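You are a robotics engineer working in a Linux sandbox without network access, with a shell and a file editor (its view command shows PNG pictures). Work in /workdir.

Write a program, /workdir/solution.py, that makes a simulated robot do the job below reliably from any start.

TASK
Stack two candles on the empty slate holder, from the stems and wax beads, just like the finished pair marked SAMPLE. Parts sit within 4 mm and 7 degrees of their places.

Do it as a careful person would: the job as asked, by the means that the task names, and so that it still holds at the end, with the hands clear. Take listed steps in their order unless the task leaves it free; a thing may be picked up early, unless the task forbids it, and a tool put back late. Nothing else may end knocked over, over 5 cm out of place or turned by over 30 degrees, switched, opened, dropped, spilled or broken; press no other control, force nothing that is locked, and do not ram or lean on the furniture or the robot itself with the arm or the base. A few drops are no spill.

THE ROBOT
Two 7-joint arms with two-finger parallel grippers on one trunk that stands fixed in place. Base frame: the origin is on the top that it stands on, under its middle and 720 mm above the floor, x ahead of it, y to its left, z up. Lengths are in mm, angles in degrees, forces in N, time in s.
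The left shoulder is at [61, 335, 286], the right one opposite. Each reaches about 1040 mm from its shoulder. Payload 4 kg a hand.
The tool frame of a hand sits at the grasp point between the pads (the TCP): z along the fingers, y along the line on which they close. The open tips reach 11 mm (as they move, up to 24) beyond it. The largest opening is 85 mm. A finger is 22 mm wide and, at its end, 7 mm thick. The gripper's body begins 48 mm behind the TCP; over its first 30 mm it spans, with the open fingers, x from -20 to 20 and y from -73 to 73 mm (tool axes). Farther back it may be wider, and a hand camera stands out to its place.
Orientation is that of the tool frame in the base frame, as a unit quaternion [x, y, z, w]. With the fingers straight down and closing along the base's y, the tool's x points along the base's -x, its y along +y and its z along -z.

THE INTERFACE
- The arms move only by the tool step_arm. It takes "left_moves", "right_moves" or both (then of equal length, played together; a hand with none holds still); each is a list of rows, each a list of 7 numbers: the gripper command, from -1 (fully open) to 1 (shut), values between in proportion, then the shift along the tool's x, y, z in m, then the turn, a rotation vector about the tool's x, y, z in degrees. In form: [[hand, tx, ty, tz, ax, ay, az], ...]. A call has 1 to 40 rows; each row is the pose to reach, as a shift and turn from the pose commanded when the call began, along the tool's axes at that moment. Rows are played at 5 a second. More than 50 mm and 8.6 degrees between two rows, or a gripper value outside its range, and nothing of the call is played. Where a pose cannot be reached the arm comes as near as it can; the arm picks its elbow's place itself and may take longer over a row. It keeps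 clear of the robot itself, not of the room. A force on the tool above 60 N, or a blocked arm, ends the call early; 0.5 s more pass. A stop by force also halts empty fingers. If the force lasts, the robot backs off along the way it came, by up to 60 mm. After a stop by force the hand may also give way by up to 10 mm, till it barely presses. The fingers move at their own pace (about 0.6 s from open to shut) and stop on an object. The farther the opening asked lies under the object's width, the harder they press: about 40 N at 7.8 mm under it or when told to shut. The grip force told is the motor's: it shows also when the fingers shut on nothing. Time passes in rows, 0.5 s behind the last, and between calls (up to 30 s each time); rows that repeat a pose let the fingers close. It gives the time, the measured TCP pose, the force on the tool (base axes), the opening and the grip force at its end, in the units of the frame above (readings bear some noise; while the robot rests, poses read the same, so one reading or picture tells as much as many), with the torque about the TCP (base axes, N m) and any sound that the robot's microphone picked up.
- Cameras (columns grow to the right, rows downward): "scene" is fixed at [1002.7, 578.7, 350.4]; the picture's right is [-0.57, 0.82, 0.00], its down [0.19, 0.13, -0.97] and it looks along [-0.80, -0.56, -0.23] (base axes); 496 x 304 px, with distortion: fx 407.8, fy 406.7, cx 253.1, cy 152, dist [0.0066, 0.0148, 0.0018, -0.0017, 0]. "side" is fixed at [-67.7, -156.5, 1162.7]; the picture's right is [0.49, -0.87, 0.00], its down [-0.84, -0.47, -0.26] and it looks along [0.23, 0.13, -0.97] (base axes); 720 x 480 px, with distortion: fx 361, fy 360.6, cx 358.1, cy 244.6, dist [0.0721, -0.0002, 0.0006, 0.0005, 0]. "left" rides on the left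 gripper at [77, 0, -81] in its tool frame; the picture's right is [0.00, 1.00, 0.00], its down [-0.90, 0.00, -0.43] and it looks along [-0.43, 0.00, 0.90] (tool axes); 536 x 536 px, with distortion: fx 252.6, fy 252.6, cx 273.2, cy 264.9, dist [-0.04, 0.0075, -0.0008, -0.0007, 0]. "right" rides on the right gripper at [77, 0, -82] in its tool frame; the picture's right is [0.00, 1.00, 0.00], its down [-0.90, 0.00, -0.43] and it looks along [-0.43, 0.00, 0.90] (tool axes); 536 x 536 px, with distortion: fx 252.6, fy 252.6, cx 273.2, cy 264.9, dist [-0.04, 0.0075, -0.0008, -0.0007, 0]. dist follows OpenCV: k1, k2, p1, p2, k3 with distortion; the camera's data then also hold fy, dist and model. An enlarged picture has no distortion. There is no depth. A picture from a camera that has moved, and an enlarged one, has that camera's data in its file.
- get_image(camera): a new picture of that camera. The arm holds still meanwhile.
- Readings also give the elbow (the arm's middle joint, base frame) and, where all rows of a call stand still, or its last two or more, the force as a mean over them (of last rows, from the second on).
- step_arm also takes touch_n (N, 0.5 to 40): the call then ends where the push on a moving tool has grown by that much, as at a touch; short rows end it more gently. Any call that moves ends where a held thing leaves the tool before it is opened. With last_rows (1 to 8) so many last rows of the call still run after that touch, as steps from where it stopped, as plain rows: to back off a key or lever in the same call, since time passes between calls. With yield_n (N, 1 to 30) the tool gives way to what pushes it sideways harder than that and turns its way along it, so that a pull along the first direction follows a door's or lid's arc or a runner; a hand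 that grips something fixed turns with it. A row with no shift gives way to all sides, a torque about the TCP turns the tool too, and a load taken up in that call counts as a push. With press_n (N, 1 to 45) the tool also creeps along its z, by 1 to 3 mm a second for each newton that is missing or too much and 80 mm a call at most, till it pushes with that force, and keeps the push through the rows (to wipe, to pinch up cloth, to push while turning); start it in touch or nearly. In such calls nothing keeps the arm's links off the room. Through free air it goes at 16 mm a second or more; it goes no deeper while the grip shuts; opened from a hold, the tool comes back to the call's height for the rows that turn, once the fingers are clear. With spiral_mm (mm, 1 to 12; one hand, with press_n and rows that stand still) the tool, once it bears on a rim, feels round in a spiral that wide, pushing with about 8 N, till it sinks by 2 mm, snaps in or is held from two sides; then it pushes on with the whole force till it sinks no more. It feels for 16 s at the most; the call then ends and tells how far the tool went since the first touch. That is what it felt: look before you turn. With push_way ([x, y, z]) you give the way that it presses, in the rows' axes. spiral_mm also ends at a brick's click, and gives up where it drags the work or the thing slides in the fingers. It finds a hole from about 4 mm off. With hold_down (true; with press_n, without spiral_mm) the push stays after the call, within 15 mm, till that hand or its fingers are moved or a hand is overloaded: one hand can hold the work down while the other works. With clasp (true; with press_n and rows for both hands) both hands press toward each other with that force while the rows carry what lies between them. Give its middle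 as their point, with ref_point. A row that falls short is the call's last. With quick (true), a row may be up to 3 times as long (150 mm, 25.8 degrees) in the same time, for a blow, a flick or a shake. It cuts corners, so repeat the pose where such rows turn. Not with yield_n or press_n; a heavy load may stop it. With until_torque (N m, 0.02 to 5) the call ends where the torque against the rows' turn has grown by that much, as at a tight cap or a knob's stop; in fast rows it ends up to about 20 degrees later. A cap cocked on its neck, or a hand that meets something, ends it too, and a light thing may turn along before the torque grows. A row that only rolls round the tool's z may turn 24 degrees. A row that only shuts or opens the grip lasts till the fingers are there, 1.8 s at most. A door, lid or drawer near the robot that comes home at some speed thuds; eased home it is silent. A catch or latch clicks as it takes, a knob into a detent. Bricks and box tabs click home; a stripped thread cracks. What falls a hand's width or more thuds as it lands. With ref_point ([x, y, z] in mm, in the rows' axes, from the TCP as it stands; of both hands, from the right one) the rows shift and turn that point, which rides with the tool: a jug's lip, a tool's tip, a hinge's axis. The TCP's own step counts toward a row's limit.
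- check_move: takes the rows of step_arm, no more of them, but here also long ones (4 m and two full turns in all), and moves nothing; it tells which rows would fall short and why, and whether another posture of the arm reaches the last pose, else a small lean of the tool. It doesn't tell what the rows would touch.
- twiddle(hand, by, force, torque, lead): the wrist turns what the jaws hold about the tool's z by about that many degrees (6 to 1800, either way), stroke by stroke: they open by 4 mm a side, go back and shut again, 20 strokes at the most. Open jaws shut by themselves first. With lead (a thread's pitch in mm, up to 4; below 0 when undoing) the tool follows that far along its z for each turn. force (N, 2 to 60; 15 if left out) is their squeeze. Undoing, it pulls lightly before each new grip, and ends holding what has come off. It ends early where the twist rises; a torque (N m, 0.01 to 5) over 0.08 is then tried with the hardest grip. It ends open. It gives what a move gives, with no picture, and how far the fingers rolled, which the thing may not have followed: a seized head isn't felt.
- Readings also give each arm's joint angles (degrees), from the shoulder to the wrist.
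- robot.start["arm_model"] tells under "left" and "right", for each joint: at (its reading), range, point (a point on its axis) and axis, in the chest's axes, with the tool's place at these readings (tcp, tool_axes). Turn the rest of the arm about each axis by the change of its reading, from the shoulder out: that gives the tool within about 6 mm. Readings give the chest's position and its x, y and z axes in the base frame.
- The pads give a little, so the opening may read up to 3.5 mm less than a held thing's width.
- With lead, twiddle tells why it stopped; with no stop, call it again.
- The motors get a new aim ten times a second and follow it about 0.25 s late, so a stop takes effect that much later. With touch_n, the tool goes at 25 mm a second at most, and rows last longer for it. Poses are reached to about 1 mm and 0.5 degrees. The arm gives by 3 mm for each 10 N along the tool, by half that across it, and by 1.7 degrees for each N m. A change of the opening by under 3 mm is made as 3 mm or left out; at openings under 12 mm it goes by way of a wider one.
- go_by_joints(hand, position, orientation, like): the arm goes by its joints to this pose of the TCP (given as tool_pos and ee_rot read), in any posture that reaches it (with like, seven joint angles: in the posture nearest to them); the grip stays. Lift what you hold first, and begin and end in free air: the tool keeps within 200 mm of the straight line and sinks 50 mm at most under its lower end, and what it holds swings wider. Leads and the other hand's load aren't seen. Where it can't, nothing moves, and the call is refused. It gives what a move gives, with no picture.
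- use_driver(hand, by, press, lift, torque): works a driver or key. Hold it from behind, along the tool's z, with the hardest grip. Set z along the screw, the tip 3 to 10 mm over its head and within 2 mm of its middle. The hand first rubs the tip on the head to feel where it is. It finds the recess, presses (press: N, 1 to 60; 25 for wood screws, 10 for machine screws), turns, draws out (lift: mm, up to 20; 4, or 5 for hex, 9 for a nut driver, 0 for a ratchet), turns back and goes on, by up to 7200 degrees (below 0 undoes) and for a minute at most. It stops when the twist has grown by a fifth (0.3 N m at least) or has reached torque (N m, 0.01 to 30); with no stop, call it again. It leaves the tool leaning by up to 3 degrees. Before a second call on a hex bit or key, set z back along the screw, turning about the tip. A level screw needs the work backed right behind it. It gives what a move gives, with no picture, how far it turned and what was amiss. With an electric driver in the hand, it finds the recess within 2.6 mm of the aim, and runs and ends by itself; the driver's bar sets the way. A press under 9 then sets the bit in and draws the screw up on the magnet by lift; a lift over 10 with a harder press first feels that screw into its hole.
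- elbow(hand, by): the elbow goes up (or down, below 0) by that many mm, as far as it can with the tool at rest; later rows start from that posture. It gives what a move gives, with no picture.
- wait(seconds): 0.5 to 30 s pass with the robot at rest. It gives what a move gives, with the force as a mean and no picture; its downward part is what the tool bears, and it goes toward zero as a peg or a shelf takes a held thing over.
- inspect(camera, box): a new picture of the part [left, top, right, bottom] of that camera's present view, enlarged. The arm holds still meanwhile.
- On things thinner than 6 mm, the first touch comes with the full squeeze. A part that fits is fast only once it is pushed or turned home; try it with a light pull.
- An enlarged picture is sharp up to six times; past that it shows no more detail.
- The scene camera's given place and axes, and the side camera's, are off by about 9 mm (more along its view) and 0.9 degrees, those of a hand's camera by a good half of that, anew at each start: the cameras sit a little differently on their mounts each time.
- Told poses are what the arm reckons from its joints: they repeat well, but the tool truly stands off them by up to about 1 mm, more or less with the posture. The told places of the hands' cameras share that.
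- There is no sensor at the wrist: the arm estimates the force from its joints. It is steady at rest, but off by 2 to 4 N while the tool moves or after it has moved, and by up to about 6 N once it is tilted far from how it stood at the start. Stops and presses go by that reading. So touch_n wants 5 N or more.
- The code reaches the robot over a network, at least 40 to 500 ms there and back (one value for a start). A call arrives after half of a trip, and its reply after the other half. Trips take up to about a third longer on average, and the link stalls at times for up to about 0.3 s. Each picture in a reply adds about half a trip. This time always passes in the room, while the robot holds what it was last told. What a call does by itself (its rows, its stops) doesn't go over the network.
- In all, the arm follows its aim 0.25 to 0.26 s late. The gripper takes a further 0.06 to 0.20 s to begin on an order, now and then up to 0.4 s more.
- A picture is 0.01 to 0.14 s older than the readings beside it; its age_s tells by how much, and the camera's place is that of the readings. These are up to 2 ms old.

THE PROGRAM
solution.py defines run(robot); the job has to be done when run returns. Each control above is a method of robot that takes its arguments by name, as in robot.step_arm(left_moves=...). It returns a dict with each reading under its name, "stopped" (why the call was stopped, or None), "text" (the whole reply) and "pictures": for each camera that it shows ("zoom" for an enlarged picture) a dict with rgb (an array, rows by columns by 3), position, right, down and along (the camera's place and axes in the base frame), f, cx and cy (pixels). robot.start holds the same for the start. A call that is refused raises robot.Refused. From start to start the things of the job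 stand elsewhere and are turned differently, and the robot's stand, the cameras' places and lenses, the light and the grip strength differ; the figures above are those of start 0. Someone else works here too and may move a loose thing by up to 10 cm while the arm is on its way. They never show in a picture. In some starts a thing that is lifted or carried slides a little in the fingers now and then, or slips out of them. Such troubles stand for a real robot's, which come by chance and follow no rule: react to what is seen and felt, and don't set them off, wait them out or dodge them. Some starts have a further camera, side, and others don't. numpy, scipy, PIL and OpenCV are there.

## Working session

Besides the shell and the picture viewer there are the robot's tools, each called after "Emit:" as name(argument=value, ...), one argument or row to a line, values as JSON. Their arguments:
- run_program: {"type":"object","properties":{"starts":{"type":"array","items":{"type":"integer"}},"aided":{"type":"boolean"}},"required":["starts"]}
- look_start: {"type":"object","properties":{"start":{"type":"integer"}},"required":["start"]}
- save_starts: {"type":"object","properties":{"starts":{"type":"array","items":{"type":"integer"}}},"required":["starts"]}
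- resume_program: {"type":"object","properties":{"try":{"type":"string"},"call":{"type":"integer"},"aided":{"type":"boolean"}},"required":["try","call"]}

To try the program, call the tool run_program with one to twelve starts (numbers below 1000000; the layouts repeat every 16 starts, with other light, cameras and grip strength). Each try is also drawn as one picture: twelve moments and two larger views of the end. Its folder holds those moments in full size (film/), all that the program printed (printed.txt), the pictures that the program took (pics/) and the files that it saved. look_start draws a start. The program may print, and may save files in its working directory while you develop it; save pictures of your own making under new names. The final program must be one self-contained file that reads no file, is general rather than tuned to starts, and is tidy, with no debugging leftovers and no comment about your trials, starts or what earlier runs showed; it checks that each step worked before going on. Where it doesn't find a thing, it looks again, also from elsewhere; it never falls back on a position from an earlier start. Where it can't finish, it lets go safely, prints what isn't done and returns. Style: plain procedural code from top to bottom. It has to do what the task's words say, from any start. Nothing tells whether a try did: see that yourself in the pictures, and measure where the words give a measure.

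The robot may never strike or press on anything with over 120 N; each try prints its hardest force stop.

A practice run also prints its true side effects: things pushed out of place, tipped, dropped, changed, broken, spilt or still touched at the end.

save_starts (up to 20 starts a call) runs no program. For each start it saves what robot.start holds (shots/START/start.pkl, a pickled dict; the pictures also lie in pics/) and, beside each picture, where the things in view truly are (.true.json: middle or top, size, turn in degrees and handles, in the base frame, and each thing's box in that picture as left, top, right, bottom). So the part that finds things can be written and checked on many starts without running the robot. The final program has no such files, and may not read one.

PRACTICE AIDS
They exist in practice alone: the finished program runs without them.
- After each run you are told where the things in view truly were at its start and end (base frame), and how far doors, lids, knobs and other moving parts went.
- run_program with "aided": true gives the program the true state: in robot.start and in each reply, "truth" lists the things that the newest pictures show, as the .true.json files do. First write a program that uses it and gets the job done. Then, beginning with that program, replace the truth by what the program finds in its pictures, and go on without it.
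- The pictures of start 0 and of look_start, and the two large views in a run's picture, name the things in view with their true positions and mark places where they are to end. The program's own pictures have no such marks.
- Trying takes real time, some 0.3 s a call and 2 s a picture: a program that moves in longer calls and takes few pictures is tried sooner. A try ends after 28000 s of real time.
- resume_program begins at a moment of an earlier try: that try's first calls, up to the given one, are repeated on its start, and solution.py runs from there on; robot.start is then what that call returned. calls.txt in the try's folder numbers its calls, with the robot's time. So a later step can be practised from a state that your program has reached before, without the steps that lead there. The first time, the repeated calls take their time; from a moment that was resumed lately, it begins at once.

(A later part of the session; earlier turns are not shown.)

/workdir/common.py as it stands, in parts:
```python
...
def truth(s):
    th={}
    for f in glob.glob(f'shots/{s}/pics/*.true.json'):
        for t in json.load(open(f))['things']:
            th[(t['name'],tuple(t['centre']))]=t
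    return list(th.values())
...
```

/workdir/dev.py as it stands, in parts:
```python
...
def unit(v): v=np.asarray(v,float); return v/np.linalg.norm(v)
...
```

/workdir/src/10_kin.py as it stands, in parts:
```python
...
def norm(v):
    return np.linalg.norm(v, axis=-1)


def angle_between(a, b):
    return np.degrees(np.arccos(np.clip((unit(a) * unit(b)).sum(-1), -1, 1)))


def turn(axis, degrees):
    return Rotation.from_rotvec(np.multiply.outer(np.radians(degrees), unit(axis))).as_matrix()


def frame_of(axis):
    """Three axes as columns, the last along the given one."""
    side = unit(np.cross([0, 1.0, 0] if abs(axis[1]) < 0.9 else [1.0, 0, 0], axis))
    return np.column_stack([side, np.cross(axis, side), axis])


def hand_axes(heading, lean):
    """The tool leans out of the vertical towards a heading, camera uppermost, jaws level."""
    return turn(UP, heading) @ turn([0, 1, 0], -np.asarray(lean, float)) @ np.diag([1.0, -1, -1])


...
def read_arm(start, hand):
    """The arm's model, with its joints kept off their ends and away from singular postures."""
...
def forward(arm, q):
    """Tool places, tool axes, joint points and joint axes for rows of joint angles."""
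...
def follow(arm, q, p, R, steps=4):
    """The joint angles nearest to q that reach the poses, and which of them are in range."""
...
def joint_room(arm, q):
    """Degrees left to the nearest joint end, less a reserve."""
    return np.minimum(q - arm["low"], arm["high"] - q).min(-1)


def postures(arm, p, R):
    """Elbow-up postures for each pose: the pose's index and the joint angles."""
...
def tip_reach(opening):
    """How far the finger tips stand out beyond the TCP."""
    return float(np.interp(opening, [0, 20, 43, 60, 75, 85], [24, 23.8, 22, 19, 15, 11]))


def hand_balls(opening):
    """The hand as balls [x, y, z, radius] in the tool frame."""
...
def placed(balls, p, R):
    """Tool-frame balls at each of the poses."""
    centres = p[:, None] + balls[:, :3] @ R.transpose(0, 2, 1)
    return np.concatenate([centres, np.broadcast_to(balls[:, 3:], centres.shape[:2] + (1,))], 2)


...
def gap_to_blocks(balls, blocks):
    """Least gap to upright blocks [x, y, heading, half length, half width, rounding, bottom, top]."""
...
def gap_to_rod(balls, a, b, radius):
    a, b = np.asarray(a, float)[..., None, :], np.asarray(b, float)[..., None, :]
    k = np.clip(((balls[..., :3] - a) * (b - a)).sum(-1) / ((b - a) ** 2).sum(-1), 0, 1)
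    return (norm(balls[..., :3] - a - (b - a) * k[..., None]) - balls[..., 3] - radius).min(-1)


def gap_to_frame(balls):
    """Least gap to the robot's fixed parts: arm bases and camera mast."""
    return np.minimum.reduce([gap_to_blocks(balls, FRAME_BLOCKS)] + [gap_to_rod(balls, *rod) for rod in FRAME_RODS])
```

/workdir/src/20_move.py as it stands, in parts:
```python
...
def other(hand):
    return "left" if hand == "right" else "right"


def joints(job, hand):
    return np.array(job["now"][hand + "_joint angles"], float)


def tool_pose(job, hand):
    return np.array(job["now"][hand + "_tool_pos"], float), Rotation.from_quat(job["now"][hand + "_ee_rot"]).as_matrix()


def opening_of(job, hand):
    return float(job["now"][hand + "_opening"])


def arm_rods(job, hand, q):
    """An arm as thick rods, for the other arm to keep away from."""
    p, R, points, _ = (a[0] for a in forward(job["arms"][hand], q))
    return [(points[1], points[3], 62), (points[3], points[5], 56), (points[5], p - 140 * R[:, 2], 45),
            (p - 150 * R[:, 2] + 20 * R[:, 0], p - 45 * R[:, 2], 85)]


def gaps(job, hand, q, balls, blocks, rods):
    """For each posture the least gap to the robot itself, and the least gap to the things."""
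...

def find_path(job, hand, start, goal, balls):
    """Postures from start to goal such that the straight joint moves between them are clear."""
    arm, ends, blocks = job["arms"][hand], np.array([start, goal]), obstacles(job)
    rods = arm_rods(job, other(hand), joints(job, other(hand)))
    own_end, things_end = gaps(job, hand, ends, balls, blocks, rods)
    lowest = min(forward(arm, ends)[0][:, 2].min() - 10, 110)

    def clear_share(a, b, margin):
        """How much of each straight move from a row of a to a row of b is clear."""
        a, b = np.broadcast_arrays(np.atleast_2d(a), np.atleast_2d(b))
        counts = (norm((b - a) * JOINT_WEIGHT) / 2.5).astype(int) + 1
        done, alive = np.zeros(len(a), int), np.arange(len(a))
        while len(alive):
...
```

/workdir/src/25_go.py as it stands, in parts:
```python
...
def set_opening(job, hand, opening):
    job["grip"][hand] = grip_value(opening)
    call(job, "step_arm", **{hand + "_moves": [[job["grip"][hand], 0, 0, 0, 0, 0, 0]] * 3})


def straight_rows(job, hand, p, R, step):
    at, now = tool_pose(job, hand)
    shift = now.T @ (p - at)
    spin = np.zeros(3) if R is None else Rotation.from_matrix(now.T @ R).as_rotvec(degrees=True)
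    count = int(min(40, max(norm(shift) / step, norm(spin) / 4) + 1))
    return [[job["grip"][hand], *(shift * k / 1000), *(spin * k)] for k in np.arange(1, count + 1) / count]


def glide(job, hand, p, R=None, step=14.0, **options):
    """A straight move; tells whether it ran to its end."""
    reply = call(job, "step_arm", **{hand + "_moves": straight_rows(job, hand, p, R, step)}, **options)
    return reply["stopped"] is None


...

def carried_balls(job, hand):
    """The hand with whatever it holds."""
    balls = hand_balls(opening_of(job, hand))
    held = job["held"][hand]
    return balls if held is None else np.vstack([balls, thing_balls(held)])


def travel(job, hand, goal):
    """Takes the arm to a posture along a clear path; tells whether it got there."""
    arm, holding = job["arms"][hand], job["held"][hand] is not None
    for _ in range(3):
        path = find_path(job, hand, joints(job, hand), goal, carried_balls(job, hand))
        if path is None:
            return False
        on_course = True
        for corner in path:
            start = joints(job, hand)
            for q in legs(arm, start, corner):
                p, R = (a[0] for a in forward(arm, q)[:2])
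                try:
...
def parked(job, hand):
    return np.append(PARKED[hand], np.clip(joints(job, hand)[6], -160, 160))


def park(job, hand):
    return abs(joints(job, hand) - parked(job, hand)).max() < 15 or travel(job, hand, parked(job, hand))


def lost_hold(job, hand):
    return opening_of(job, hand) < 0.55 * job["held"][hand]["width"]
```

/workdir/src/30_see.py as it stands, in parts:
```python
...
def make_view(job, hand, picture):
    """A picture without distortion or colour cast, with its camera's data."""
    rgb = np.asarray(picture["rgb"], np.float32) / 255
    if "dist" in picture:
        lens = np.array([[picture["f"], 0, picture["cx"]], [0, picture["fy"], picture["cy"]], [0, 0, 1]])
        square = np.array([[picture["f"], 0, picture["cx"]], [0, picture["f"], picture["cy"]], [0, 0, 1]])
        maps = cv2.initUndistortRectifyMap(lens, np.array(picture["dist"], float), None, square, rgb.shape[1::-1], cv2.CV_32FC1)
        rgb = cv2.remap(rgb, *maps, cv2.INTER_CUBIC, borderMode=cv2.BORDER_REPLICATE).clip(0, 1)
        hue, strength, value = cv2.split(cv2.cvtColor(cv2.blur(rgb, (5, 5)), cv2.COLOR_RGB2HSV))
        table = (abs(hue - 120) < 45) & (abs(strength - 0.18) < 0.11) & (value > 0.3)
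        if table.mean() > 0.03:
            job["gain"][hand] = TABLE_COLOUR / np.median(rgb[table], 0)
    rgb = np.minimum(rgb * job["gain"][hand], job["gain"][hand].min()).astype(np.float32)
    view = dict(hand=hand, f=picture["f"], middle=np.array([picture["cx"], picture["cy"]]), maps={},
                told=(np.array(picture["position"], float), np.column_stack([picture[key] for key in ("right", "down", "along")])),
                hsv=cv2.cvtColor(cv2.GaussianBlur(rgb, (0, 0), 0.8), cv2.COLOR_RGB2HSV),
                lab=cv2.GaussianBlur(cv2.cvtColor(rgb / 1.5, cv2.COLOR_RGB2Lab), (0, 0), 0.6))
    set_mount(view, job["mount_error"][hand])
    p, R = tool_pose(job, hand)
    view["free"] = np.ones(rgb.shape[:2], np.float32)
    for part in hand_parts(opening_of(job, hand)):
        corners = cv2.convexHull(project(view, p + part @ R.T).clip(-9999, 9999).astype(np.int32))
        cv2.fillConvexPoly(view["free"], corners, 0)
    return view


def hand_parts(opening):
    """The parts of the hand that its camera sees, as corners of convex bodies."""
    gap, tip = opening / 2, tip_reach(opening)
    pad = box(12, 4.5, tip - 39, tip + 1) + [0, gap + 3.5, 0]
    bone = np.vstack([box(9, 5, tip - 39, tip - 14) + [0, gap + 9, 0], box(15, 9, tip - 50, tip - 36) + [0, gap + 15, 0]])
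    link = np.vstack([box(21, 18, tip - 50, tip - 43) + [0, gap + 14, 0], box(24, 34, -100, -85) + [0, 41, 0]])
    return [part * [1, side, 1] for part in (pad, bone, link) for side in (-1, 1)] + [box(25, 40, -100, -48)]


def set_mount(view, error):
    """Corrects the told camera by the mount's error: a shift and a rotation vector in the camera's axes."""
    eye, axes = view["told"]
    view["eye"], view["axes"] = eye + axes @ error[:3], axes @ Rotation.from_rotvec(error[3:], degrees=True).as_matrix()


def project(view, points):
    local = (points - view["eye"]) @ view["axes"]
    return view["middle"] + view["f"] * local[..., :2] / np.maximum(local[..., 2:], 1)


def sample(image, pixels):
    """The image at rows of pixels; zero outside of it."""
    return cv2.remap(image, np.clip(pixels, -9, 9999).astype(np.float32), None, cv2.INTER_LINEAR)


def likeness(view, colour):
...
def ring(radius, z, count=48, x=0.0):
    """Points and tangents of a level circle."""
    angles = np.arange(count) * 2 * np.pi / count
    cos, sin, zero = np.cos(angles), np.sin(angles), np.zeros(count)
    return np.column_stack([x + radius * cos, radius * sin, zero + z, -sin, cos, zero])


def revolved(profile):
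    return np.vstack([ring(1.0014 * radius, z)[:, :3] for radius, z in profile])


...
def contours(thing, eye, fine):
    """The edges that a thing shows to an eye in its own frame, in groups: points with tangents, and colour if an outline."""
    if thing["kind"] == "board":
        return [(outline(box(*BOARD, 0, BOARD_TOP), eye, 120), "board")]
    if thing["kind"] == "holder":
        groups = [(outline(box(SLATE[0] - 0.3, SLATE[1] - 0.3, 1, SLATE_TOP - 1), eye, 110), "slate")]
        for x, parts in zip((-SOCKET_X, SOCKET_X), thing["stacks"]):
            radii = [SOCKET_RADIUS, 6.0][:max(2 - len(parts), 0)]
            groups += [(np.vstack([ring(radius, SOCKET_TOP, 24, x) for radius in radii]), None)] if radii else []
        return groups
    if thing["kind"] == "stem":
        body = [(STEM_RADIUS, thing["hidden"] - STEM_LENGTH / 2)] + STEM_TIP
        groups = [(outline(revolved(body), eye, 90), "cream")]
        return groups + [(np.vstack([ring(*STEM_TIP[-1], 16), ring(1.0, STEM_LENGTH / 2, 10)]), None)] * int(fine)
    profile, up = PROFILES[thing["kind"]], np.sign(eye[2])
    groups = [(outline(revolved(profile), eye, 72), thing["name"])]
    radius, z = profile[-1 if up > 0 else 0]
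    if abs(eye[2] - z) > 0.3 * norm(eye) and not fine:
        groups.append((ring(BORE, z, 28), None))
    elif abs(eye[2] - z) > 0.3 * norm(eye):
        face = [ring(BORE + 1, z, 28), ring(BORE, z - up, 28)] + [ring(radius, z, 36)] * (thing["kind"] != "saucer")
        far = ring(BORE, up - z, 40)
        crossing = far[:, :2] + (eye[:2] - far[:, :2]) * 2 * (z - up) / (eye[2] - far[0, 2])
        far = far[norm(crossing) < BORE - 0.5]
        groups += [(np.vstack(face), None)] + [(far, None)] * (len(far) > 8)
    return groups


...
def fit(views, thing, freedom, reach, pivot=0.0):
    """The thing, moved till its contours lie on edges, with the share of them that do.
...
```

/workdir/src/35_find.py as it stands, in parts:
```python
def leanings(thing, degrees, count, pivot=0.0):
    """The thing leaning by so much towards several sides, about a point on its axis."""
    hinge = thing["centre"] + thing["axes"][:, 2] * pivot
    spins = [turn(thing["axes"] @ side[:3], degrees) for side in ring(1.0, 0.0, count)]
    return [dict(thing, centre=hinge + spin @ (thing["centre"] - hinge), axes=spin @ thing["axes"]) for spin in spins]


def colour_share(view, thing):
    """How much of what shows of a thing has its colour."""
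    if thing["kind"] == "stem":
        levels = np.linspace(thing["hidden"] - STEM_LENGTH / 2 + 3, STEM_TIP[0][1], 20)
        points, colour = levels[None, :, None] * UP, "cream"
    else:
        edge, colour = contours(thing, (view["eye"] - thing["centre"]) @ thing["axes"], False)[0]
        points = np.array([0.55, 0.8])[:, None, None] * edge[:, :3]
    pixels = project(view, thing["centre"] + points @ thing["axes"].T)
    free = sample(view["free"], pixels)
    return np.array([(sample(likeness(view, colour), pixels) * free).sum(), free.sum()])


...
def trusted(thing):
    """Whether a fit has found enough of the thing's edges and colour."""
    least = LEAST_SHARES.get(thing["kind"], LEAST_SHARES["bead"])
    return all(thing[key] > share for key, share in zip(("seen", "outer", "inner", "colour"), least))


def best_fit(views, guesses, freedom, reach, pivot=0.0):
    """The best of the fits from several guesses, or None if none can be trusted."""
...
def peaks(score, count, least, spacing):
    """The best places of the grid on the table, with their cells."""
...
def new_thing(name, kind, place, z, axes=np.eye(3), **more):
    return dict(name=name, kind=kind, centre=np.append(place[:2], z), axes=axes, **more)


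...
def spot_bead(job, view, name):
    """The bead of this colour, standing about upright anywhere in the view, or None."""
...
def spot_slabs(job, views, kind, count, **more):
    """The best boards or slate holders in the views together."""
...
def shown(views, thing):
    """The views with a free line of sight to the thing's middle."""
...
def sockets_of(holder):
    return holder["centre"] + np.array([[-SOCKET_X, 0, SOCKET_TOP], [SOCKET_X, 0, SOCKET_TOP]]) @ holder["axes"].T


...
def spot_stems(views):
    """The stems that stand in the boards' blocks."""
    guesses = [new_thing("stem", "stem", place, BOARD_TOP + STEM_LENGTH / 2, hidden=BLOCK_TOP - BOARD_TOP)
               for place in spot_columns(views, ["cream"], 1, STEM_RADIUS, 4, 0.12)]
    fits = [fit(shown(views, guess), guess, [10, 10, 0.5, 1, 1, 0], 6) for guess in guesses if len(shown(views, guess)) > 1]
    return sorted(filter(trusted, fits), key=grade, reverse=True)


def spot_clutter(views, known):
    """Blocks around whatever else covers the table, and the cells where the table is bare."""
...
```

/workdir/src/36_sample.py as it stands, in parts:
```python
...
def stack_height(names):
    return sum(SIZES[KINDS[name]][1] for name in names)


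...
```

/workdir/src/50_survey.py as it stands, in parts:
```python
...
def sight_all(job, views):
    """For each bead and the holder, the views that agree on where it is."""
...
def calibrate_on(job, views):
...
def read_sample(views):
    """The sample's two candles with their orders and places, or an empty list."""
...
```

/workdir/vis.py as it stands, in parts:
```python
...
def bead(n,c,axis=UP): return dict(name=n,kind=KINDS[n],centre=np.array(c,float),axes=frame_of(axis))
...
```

View /workdir/v/a.png

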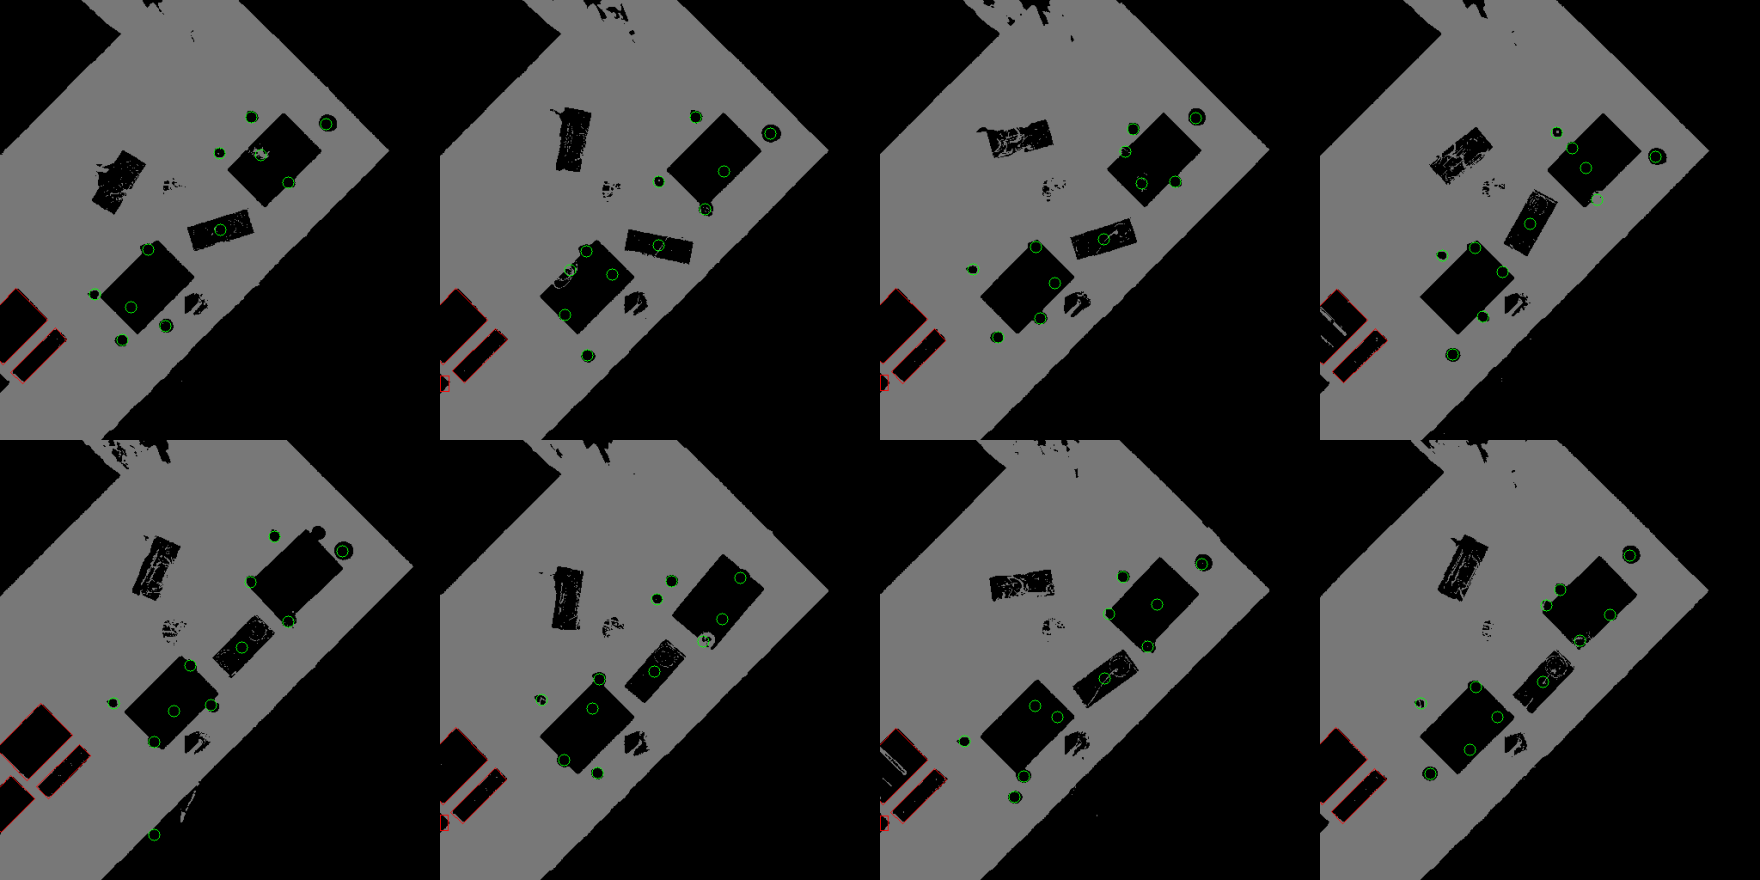

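```bash
cd /workdir && cat > src/00_head.py <<'E'
"""Stacks two candles from stems and wax beads on the empty slate holder, as the sample shows them.

The hand cameras survey the table, read the sample and measure every part before it is taken and again
before it is seated. Lengths are in mm, angles in degrees. A thing is a dict with its name, kind, centre
and axes; its last axis runs along its bore or its length.
"""
import cv2
import numpy as np
from scipy.optimize import least_squares
from scipy.spatial.transform import Rotation

UP = np.array([0.0, 0.0, 1.0])
HANDS = ("left", "right")

# The robot and the room. A block is [x, y, heading, half length, half width, rounding, bottom, top].
FRAME_BLOCKS = [[60, -330, 0, 0, 0, 47, 0, 240], [60, 330, 0, 0, 0, 47, 0, 240],
                [20, -330, 0, 18, 28, 6, 0, 85], [20, 330, 0, 18, 28, 6, 0, 85],
                [60, -332, 0, 0, 0, 62, 225, 335], [60, 332, 0, 0, 0, 62, 225, 335],
                [0, 0, 0, 0, 0, 52, 0, 48], [0, 0, 0, 0, 0, 47, 48, 90],
                [20, 0, 0, 50, 25, 3, 85, 109], [-60, 0, 0, 20, 0, 37, 85, 121]]
FRAME_RODS = [([-6, 0, 110], [-235, 0, 980], 23), ([-230, 0, 900], [-230, 0, 1100], 130)]
WALL_NORMAL, WALL, TABLE_FRONT = np.array([-0.7071, 0.7071, 0.0]), 430.0, -350.0
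LINK_FLOOR, CLUTTER_TOP = 70.0, 80.0
JOINT_RESERVE = np.array([8, 8, 8, 3, 8, 6, 8])
JOINT_WEIGHT = np.array([1.0, 1.2, 0.9, 1.0, 0.6, 0.6, 0.25])
PARKED = {"left": [-45, 5, 0, 100, 0, 75], "right": [-50, 5, 0, 100, 0, 75]}
PATH_GAPS = [30.0, 24.0, 18.0]
TOUCH = 7.0

# The parts: radius and height, and outlines as (radius, height above the middle).
KINDS = dict(blue="disc", white="disc", yellow="saucer", purple="saucer", green="drum", orange="drum",
             pink="ball", teal="ball", red="cone", brown="cone")
SIZES = dict(disc=(25, 16), saucer=(22.5, 20), drum=(16.5, 22), ball=(18, 28), cone=(19, 26), stem=(5, 146))
PROFILES = dict(disc=[(24, -8), (25, -4.5), (25, 4.5), (24, 8)],
                saucer=[(13, -10), (22.5, -4.7), (22.5, 4.7), (13, 10)],
                drum=[(15, -11), (16.5, -9.5), (16.5, 9.5), (15, 11)],
                ball=[(np.sqrt(18 ** 2 - z ** 2), z) for z in np.linspace(-14, 14, 9)],
                cone=[(17, -13), (19, -11), (19, -5), (8.5, 13)],
                stem=[(5, -73), (5, 56), (2.8, 65)])
STEMS = ("first stem", "second stem")
STEM_RADIUS, STEM_LENGTH = SIZES["stem"]
BORE, STACK_ROOM, STEM_PLAY = 5.65, 120, 13.0
SLATE, SLATE_TOP = (100, 42.5), 14.0
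SOCKET_X, SOCKET_RADIUS, SOCKET_FLOOR, SOCKET_TOP = 58.0, 15.0, 16.0, 34.0
BOARD, BOARD_TOP, BLOCK_TOP = (117.5, 77.5), 6.0, 30.0
CANDLE_TOP = SOCKET_FLOOR + STEM_LENGTH

# Colours as ranges of hue, saturation and value, once the table's colour has been set right.
TABLE_COLOUR = np.array([0.54, 0.615, 0.525])
PALETTE = dict(blue=[(217, 234), (0.42, 1), (0.15, 2)], white=[(15, 70), (0, 0.16), (0.55, 2)],
               yellow=[(45, 64), (0.47, 1), (0.4, 2)], purple=[(280, 300), (0.36, 1), (0.15, 2)],
               green=[(98, 118), (0.41, 1), (0.15, 2)], orange=[(21, 32), (0.58, 1), (0.55, 2)],
               pink=[(342, 360), (0.22, 0.5), (0.4, 2)], teal=[(165, 182), (0.45, 1), (0.12, 2)],
               red=[(-3, 10), (0.6, 1), (0.22, 2)], brown=[(19, 30), (0.55, 0.75), (0.12, 0.47)],
               board=[(21, 31), (0.4, 0.55), (0.33, 0.68)], slate=[(0, 360), (0, 0.06), (0.24, 0.46)],
               cream=[(40, 55), (0.24, 0.46), (0.44, 2)], table=[(85, 150), (0.1, 0.33), (0.15, 2)])
# The least shares of a thing that a fit must have in view, on outer edges, on inner edges and in its colour.
LEAST_SHARES = dict(bead=(0.55, 0.6, 0.45, 0.25), stem=(0.3, 0.5, 0.2, 0.3),
                    holder=(0.4, 0.45, 0.4, 0.3), board=(0.4, 0.5, 0.5, 0.4))

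# A level grid over the table, and views that sweep it: hand, aim, distance, heading and slant.
CELL = 2.5
GRID = np.stack(np.meshgrid(np.arange(-520, 760, CELL), np.arange(-720, 560, CELL)), -1)
ON_TABLE = (GRID @ WALL_NORMAL[:2] > TABLE_FRONT) & (GRID @ WALL_NORMAL[:2] < WALL)
SWEEP = [("left", [340, 150, 0], 390, 20, 14), ("left", [340, 150, 0], 390, -120, 14),
         ("left", [130, -80, 0], 390, -30, 14), ("left", [130, -80, 0], 390, -170, 14),
         ("left", [-60, 175, 70], 380, 175, 42), ("right", [130, -80, 0], 390, 20, 14),
         ("right", [130, -80, 0], 390, 160, 14), ("right", [-60, 175, 70], 430, 135, 42),
         ("right", [-130, -250, 0], 390, 100, 14), ("right", [-150, -400, 0], 390, 120, 14),
         ("right", [-150, -400, 0], 390, -120, 14)]


E
python - <<'E'
p='/workdir/src/30_see.py'; s=open(p).read()
s=s.replace("""        body = [(STEM_RADIUS, thing["hidden"] - STEM_LENGTH / 2)] + STEM_TIP
""","""        body = [(STEM_RADIUS, thing["hidden"] - STEM_LENGTH / 2)] + PROFILES["stem"][1:]
""").replace("ring(*STEM_TIP[-1], 16)","ring(*body[-1], 16)")
s=s.replace("""    p, R = tool_pose(job, hand)
    view["free"] = np.ones(rgb.shape[:2], np.float32)
    for part in hand_parts(opening_of(job, hand)):
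        corners = cv2.convexHull(project(view, p + part @ R.T).clip(-9999, 9999).astype(np.int32))
        cv2.fillConvexPoly(view["free"], corners, 0)
    return view
""","""    view["free"] = np.ones(rgb.shape[:2], np.float32)
    p, R = tool_pose(job, hand)
    return behind(view, [p + part @ R.T for part in hand_parts(opening_of(job, hand))])


def behind(view, bodies):
    \"\"\"The view without what these convex bodies cover.\"\"\"
    free = view["free"].copy()
    for corners in bodies:
        cv2.fillConvexPoly(free, cv2.convexHull(project(view, corners).clip(-9999, 9999).astype(np.int32)), 0)
    return dict(view, free=free)


def body_of(thing, spare=0.0):
    \"\"\"Points all round a bead or a stem.\"\"\"
    profile = [(radius + spare, z + np.sign(z) * spare) for radius, z in PROFILES[thing["kind"]]]
    return thing["centre"] + revolved(profile) @ thing["axes"].T


def take_view(job, hand):
    return make_view(job, hand, call(job, "get_image", camera=hand)["pictures"][hand])


def take_zoom(job, view, points):
    \"\"\"An enlarged picture of the part of a view that holds the points.\"\"\"
    pixels, size = project(view, points), len(view["free"]) - 1
    pixels = pixels.clip(0, size)
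    half = np.clip(np.ptp(pixels, axis=0).max() / 2 + 8, 45, size / 2)
    middle = np.clip((pixels.min(0) + pixels.max(0)) / 2, half, size - half)
    reply = call(job, "inspect", camera=view["hand"], box=[int(x) for x in (*(middle - half), *(middle + half))])
    return make_view(job, view["hand"], reply["pictures"]["zoom"])
""")
s="\n\n"+s
open(p,'w').write(s)
p='/workdir/src/35_find.py'; s=open(p).read()
s=s.replace("STEM_TIP[0][1]",'PROFILES["stem"][1][1]')
open(p,'w').write(s)
p='/workdir/src/25_go.py'; s=open(p).read()
a=s.index("def straight_rows"); b=s.index("def carried_balls")
s=s[:a]+'''def glide(job, hand, way, R=None, **options):
    """Straight moves through (place, mm a row), turning on the first; tells whether they ran to their end."""
    start, axes = tool_pose(job, hand)
    spin = np.zeros(3) if R is None else Rotation.from_matrix(axes.T @ R).as_rotvec(degrees=True)
    rows, at = [], start
    for place, step in way:
        count = int(min(max(norm(place - at) / step, 0 if rows else norm(spin) / 4) + 1, 40 - len(rows) - len(way)))
        shares = np.linspace(0, 1, max(count, 1) + 1)[1:]
        rows += [[job["grip"][hand], *((at + (place - at) * k - start) @ axes / 1000), *(spin * (1 if rows else k))] for k in shares]
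        at = place
    return call(job, "step_arm", **{hand + "_moves": rows}, **options)["stopped"] is None


def arrive(job, hand, plan):
    """Brings the tool to the free pose at which a plan starts; tells whether it got there."""
    def close_by(distance, degrees):
        p, R = tool_pose(job, hand)
        return norm(p - plan["start"]) < distance and np.degrees(Rotation.from_matrix(R.T @ plan["R"]).magnitude()) < degrees

    if not close_by(15, 12) and not (park(job, other(hand)) and travel(job, hand, plan["posture"])):
        return False
    return close_by(3, 2) or (glide(job, hand, [(plan["start"], 10)], plan["R"]) and close_by(4, 3))


'''+s[b:]
s=s.replace('''    return opening_of(job, hand) < 0.55 * job["held"][hand]["width"]''','''    """Whether the fingers have shut on nothing, in which case the hand counts as empty."""
    if job["held"][hand] and opening_of(job, hand) < 0.8 * SIZES[job["held"][hand]["kind"]][0]:
        job["fallen"][job["held"][hand]["name"]] = tool_pose(job, hand)[0] * [1, 1, 0]
        job["held"][hand] = None
    return job["held"][hand] is None''')
open(p,'w').write(s)
E
cat > src/40_plan.py <<'E'


# ---------------------------------------------------------------- what stands where

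def carried_by(thing, p, R):
    """A thing of the tool's frame in the base frame."""
    return dict(thing, centre=p + R @ thing["centre"], axes=R @ thing["axes"])


def seen_from(thing, p, R):
    """A thing of the base frame in the tool's frame."""
    return carried_by(thing, -R.T @ p, R.T)


def end_of(thing, side):
    """The middle of a thing's foot (-1) or top (1)."""
    return thing["centre"] + thing["axes"][:, 2] * side * SIZES[thing["kind"]][1] / 2


def tilt_of(thing):
    return angle_between(thing["axes"][:, 2], UP)


def heading_of(way):
    return np.degrees(np.arctan2(way[1], way[0]))


def seated(holder, k, names):
    """The last of these parts in its place on a socket, where the first is the stem."""
    place = sockets_of(holder)[k]
    if len(names) == 1:
        hidden = SOCKET_TOP - SOCKET_FLOOR + stack_height(holder["stacks"][k][1:])
        return new_thing(names[0], "stem", place, SOCKET_FLOOR + STEM_LENGTH / 2, hidden=hidden)
    return new_thing(names[-1], KINDS[names[-1]], place, SOCKET_TOP + stack_height(names[1:-1]) + stack_height(names[-1:]) / 2)


def candle_parts(holder, k):
    names = holder["stacks"][k]
    return [seated(holder, k, names[:count + 1]) for count in range(len(names))]


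def thing_balls(thing):
    """A bead or stem as balls, in the frame that it is given in."""
    radius, height = SIZES[thing["kind"]]
    ball = min(radius, height / 2)
    middles = np.outer(np.linspace(-67, 67, 12), UP) if thing["kind"] == "stem" else ring(radius - ball, 0, 8)[:, :3]
    return np.column_stack([thing["centre"] + middles @ thing["axes"].T, np.full(len(middles), ball + 1)])


def thing_block(thing, spare=0.0):
    radius, height = SIZES[thing["kind"]]
    (x, y, z), axis = thing["centre"], thing["axes"][:, 2]
    half_high = height / 2 * abs(axis[2]) + radius * norm(axis[:2])
    return [x, y, heading_of(axis), height / 2 * norm(axis[:2]), 0, radius + spare, z - half_high, z + half_high]


def slab_block(slab, half, top):
    return [*slab["centre"][:2], heading_of(slab["axes"][:, 0]), *half, 0, 0, top]


def obstacles(job, without=()):
    """All known things as blocks, but for those named."""
    blocks, holder = list(job["fixtures"]), job["holder"]
    for board in job["boards"]:
        blocks += [slab_block(carried_by(block, board["centre"], board["axes"]), (18, 18), BLOCK_TOP) for block in board["blocks"]]
    if holder:
        blocks += [slab_block(holder, SLATE, SLATE_TOP)]
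        blocks += [[*socket[:2], 0, 0, 0, SOCKET_RADIUS, 0, SOCKET_TOP] for socket in sockets_of(holder)]
        parts = candle_parts(holder, 0) + candle_parts(holder, 1)
        blocks += [thing_block(part, STEM_PLAY if part["kind"] == "stem" else 2) for part in parts if part["name"] not in without]
    return blocks + [thing_block(thing) for name, thing in job["things"].items() if name not in without]


def ground(job):
    """The table and the boards, which finger tips may come very close to."""
    return [[0, 0, 0, 3000, 3000, 0, -50, 0]] + [slab_block(board, BOARD, BOARD_TOP) for board in job["boards"]]


# ---------------------------------------------------------------- planning grasps, placings and views

def quality(own, things):
    """1 for ample room, 0 for the least that will do, below 0 for too little."""
    return np.minimum(np.minimum((own - 7) / 20, (things - 2) / 9), 1)


def rooms_along(job, hand, ways, R, balls, blocks):
    """Postures at the start of each way (its index and the joint angles), and the room they have up to each of its places."""
    arm = job["arms"][hand]
    index, start = postures(arm, ways[:, 0], R)
    room = np.full((len(index), ways.shape[1]), -9.0)
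    rods = arm_rods(job, other(hand), parked(job, other(hand)))
    blocks = [block for block in blocks if norm(block[:2] - ways[0, -1, :2]) < 420 + block[3]]
    alive, q, least = np.arange(len(index)), start, np.ones(len(index))
    for k in range(ways.shape[1]):
        if not len(alive):
            break
        q, good = follow(arm, q, ways[index[alive], k], R[index[alive]], 3 if k else 0)
        least = np.minimum.reduce([least, quality(*gaps(job, hand, q, balls, blocks, rods)), 0.6 + joint_room(arm, q) / 10])
        good &= least > 0
        alive, q, least = alive[good], q[good], least[good]
        room[alive, k] = least
    return index, start, room


def effort(job, hand, q, start=None):
    """A small cost for long ways and strained postures."""
    start = joints(job, hand) if start is None else start
    strain = (abs(q[..., 2]) + abs(q[..., 4])) / 1200 + np.maximum(abs(q[..., 0]) - 100, 0) / 150
    return norm((q - start) * JOINT_WEIGHT) / 900 + strain


def grasp_points(kind, lean):
    """Where a thing's middle may lie in the tool frame, the firmest hold first."""
    radius, height = SIZES[kind]
    axes, tip = hand_axes(0.0, lean), tip_reach(2 * radius)
    if kind == "stem":
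        return np.array([[0, 0, tip - depth] - axes[2] * 42 for depth in (13, 7, 3.5)])
    levels = {"cone": [1.0, 2.5], "ball": [2.5, 5, 8], "drum": [2.5, 5, 8]}.get(kind, [1.5, 3.5, 6])
    corner = np.array([-np.sign(lean) * 7.5, 0, tip - 3.5])
    ahead = np.sign(lean) * np.interp(abs(lean), [0, 20, 45, 60], [7.5, 3, 0, -2])
    return np.array([corner + axes.T @ [ahead, 0, height / 2 - level - 3.5] for level in levels])


def plan_grasp(job, hand, name, lean, near=None):
    """The best grasp of a thing at this lean from its axis, if asked with the tool turned near given axes; or None."""
    thing = job["things"][name]
    width = 2 * SIZES[thing["kind"]][0]
    opening = width + (20 if thing["kind"] == "stem" else 13)
    R = frame_of(thing["axes"][:, 2]) @ hand_axes(np.arange(0, 360, 10.0), np.full(36, lean))
    points, chosen = grasp_points(thing["kind"], lean), np.full(len(R), -1)
    for k in reversed(range(len(points))):
        p = thing["centre"] - R @ points[k]
        chosen[np.minimum(*(gap_to_blocks(placed(hand_balls(w), p, R), ground(job)) for w in (opening, width))) > 0.4] = k
    if near is not None:
        chosen[np.degrees(Rotation.from_matrix(near.T @ R).magnitude()) > 16] = -1
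    R, chosen = R[chosen >= 0], chosen[chosen >= 0]
    if not len(R):
        return None
    p = thing["centre"] - np.einsum("nij,nj->ni", R, points[chosen])
    ways = p[:, None] + np.outer([75, 50, 25, 10, 0], UP)
    index, start, room = rooms_along(job, hand, ways, R, hand_balls(opening), obstacles(job, [name]))
    if not len(index) or room[:, -1].max() < 0:
        return None
    worth = room[:, -1] - 0.2 * chosen[index] - effort(job, hand, start)
    k = worth.argmax()
    i = index[k]
    return dict(hand=hand, lean=lean, start=ways[i, 0], end=p[i], R=R[i], posture=start[k], opening=opening,
                held=seen_from(thing, p[i], R[i]), room=room[k, -1], worth=worth[k])


def plan_placing(job, hand, held, place, rise, aside, without=(), stem=None, posture=None):
    """The best way to lower a held thing upright to a place, from this much higher up and aside; or None.

    Along a stem it may be let go a little above its place, where the hand has no room to go on."""
    R = turn(UP, np.arange(0, 360, 7.5)) @ held["axes"].T
    p = place - R @ held["centre"]
    drops = [24.0, 12.0, 6.0, 0.0] if stem else [0.0]
    rises = np.array([rise, *np.linspace(rise, drops[0], 4)[:-1], *drops])
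    ways = p[:, None] + np.outer(rises, UP)
    ways[:, 0] -= aside * unit(R[:, :, 0] * [1, 1, 0])
    balls = hand_balls(2 * SIZES[held["kind"]][0] + 12)
    index, start, room = rooms_along(job, hand, ways, R, balls, obstacles(job, without))
    if stem:
        touching = gap_to_blocks(placed(balls, ways[0], R[:1]), [thing_block(stem)]) < 3
        room[:, np.cumsum(touching) > 0] = -9
    worth = np.where((room > 0) & (rises <= drops[0]), room - rises / 50 - effort(job, hand, start, posture)[:, None], -9)
    if not len(index) or worth.max() == -9:
        return None
    k, end = np.unravel_index(worth.argmax(), worth.shape)
    return dict(start=ways[index[k], 0], R=R[index[k]], posture=start[k], drop=rises[end], room=room[k, end], worth=worth[k, end])


def plan_seating(job, hand, held, k, posture=None):
    """The best way to bring a held part to its place on a socket, starting where the camera sees past it."""
    names = job["holder"]["stacks"][k]
    seat = seated(job["holder"], k, names + [held["name"]])
    if not names:
        return plan_placing(job, hand, held, seat["centre"], SOCKET_TOP - SOCKET_FLOOR + 22, 22, posture=posture)
    rise, stem = CANDLE_TOP + 14 - end_of(seat, -1)[2], seated(job["holder"], k, names[:1])
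    return plan_placing(job, hand, held, seat["centre"], rise, 55, names, stem, posture)


def linked(job, grasp, placing):
    """Whether the arm has a clear path between a grasp and a placing."""
    balls = np.vstack([hand_balls(grasp["opening"]), thing_balls(grasp["held"])])
    return find_path(job, grasp["hand"], grasp["posture"], placing["posture"], balls) is not None


def plan_transfer(job, name, k):
    """The best grasp from which a part can be seated on a socket, or None."""
    options = []
    for rank, lean in enumerate(LEANS[name in STEMS]):
        for hand in HANDS:
            grasp = plan_grasp(job, hand, name, lean)
            placing = grasp and plan_seating(job, hand, grasp["held"], k, grasp["posture"])
            if placing:
                room = min(grasp["room"], placing["room"]) - placing["drop"] / 30
                options.append((room + (grasp["worth"] + placing["worth"]) / 2 - rank / 12, room, grasp, placing))
        options.sort(key=lambda option: -option[0])
        if options and options[0][1] > 0.75 and options[0][0] > 1.2:
            break
    return next((grasp for _, _, grasp, placing in options if linked(job, grasp, placing)), None)


def plan_view(job, hand, target, distance, heading, slant):
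    """The worth of the best posture with a free view of the target from about this heading and slant, and the posture."""
    arm, (mount, mount_axes) = job["arms"][hand], job["mounts"][hand]
    sight = mount_axes @ unit([0, -0.12, 1])
    turns, slants = (a.ravel() for a in np.meshgrid(np.arange(-180, 180, 15.0), [-16.0, -8, 0, 8, 16]))
    R = hand_axes(heading + turns, slant + slants - np.degrees(np.arctan2(sight[0], sight[2])))
    eye = target - R @ sight * distance
    index, q = postures(arm, eye - R @ mount, R)
    if not len(index):
        return -9, None
    rods = arm_rods(job, other(hand), parked(job, other(hand)))
    own, things = gaps(job, hand, q, carried_balls(job, hand), obstacles(job), rods)
    line = target + (eye[index] - target)[:, None] * np.linspace(0.1, 1, 14)[:, None]
    line = np.concatenate([line, np.zeros(line.shape[:2] + (1,))], 2)
    points = forward(arm, q)[2]
    in_sight = np.minimum(gap_to_frame(line), gap_to_rod(line, points[:, 1], points[:, 3], 50))
    worth = np.minimum(in_sight, 60) / 100 - abs(turns[index]) / 120 - abs(slants[index]) / 50 - effort(job, hand, q)
    worth[(np.minimum(own, things) < 33) | (in_sight < 12) | (joint_room(arm, q) < 4)] = -9
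    return worth.max(), q[worth.argmax()]
E
rm src/45_view.py
python - <<'E'
p='/workdir/src/00_head.py'; s=open(p).read()
s=s.replace("TOUCH = 7.0\n","TOUCH = 7.0\n# Leans of the hand from a part's axis in order of preference, for beads and for stems.\nLEANS = ([32, 25, 42, 52], [20, 10, 28, 55])\n")
open(p,'w').write(s)
p='/workdir/src/20_move.py'; s=open(p).read()
s=s.replace("    rods = arm_rods(job, other(hand), joints(job, other(hand)))\n    own_end","    rods = arm_rods(job, other(hand), resting)\n    own_end")
s=s.replace("def find_path(job, hand, start, goal, balls):","def find_path(job, hand, start, goal, balls, resting):")
s=s.replace('"""Postures from start to goal such that the straight joint moves between them are clear."""','"""Postures from start to goal with clear straight joint moves between them, past the other arm at rest; or None."""')
s="\n\n"+s
open(p,'w').write(s)
p='/workdir/src/25_go.py'; s=open(p).read()
s=s.replace("goal, carried_balls(job, hand))","goal, carried_balls(job, hand), joints(job, other(hand)))")
open(p,'w').write(s)
p='/workdir/src/40_plan.py'; s=open(p).read()
s=s.replace("""    return find_path(job, grasp["hand"], grasp["posture"], placing["posture"], balls) is not None""","""    return find_path(job, grasp["hand"], grasp["posture"], placing["posture"], balls, parked(job, other(grasp["hand"]))) is not None""")
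open(p,'w').write(s)
E
cat >> src/50_survey.py <<'E'


def look_at(job, target, distance, heading, slant, hands=HANDS):
    """A list with a view of the target from about this heading and slant; empty where no hand can get one."""
    plans = [(*plan_view(job, hand, np.array(target, float), distance, heading, slant), hand) for hand in hands]
    for worth, posture, hand in sorted(plans, key=lambda plan: -plan[0]):
        if worth > -9 and park(job, other(hand)) and travel(job, hand, posture):
            return [take_view(job, hand)]
    return []


def sweep_aims(turned):
    """The sweep over the table, with its headings turned by so much."""
    return [(target, distance, heading + turned, slant) for _, target, distance, heading, slant in SWEEP]


def map_table(job, views):
    """Enters all that the views agree on, and gives the places that need another look (None if unknown)."""
    groups, doubts = sight_all(job, views), []
    for name, group in groups.items():
        if len(group) < 2:
            doubts.append(group[0][1]["centre"] if group else None)
        if group:
            guesses = sorted((thing for _, thing in group), key=tilt_of)
            freedom = [20, 20, 1, 0, 0, 5] if name == "holder" else [20, 20, 4, 6, 6, 0]
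            job["things"][name] = best_fit([view for view, _ in group], guesses[:3], freedom, 7) or guesses[0]
    job["holder"] = job["things"].pop("holder", None)
    job["boards"] = spot_slabs(job, views, "board", 2, blocks=[])
    stems = spot_stems(views)[:2]
    for name, stem in zip(STEMS, stems):
        job["things"][name] = dict(stem, name=name)
        for board in job["boards"]:
            if gap_to_blocks(np.append(stem["centre"][:2], [0, 0])[None], [slab_block(board, BOARD, BOARD_TOP)]) < 0:
                block = new_thing("block", "block", stem["centre"], 0, board["axes"])
                board["blocks"] = [seen_from(block, board["centre"], board["axes"])]
    return doubts + [None] * (4 - len(stems) - len(job["boards"]))


def survey(job):
    """Looks the table over till the sample is read and every part is found; tells whether they are."""
    views = [view for hand, *aim in SWEEP for view in look_at(job, *aim, hands=[hand])]
    for turned in (70, -70, 180, None):
        calibrate_on(job, views)
        job["sample"] = read_sample(views)
        doubts = map_table(job, views)
        aims = [(place, 330, heading, 14) for place in doubts if place is not None for heading in (0, 120, 240)]
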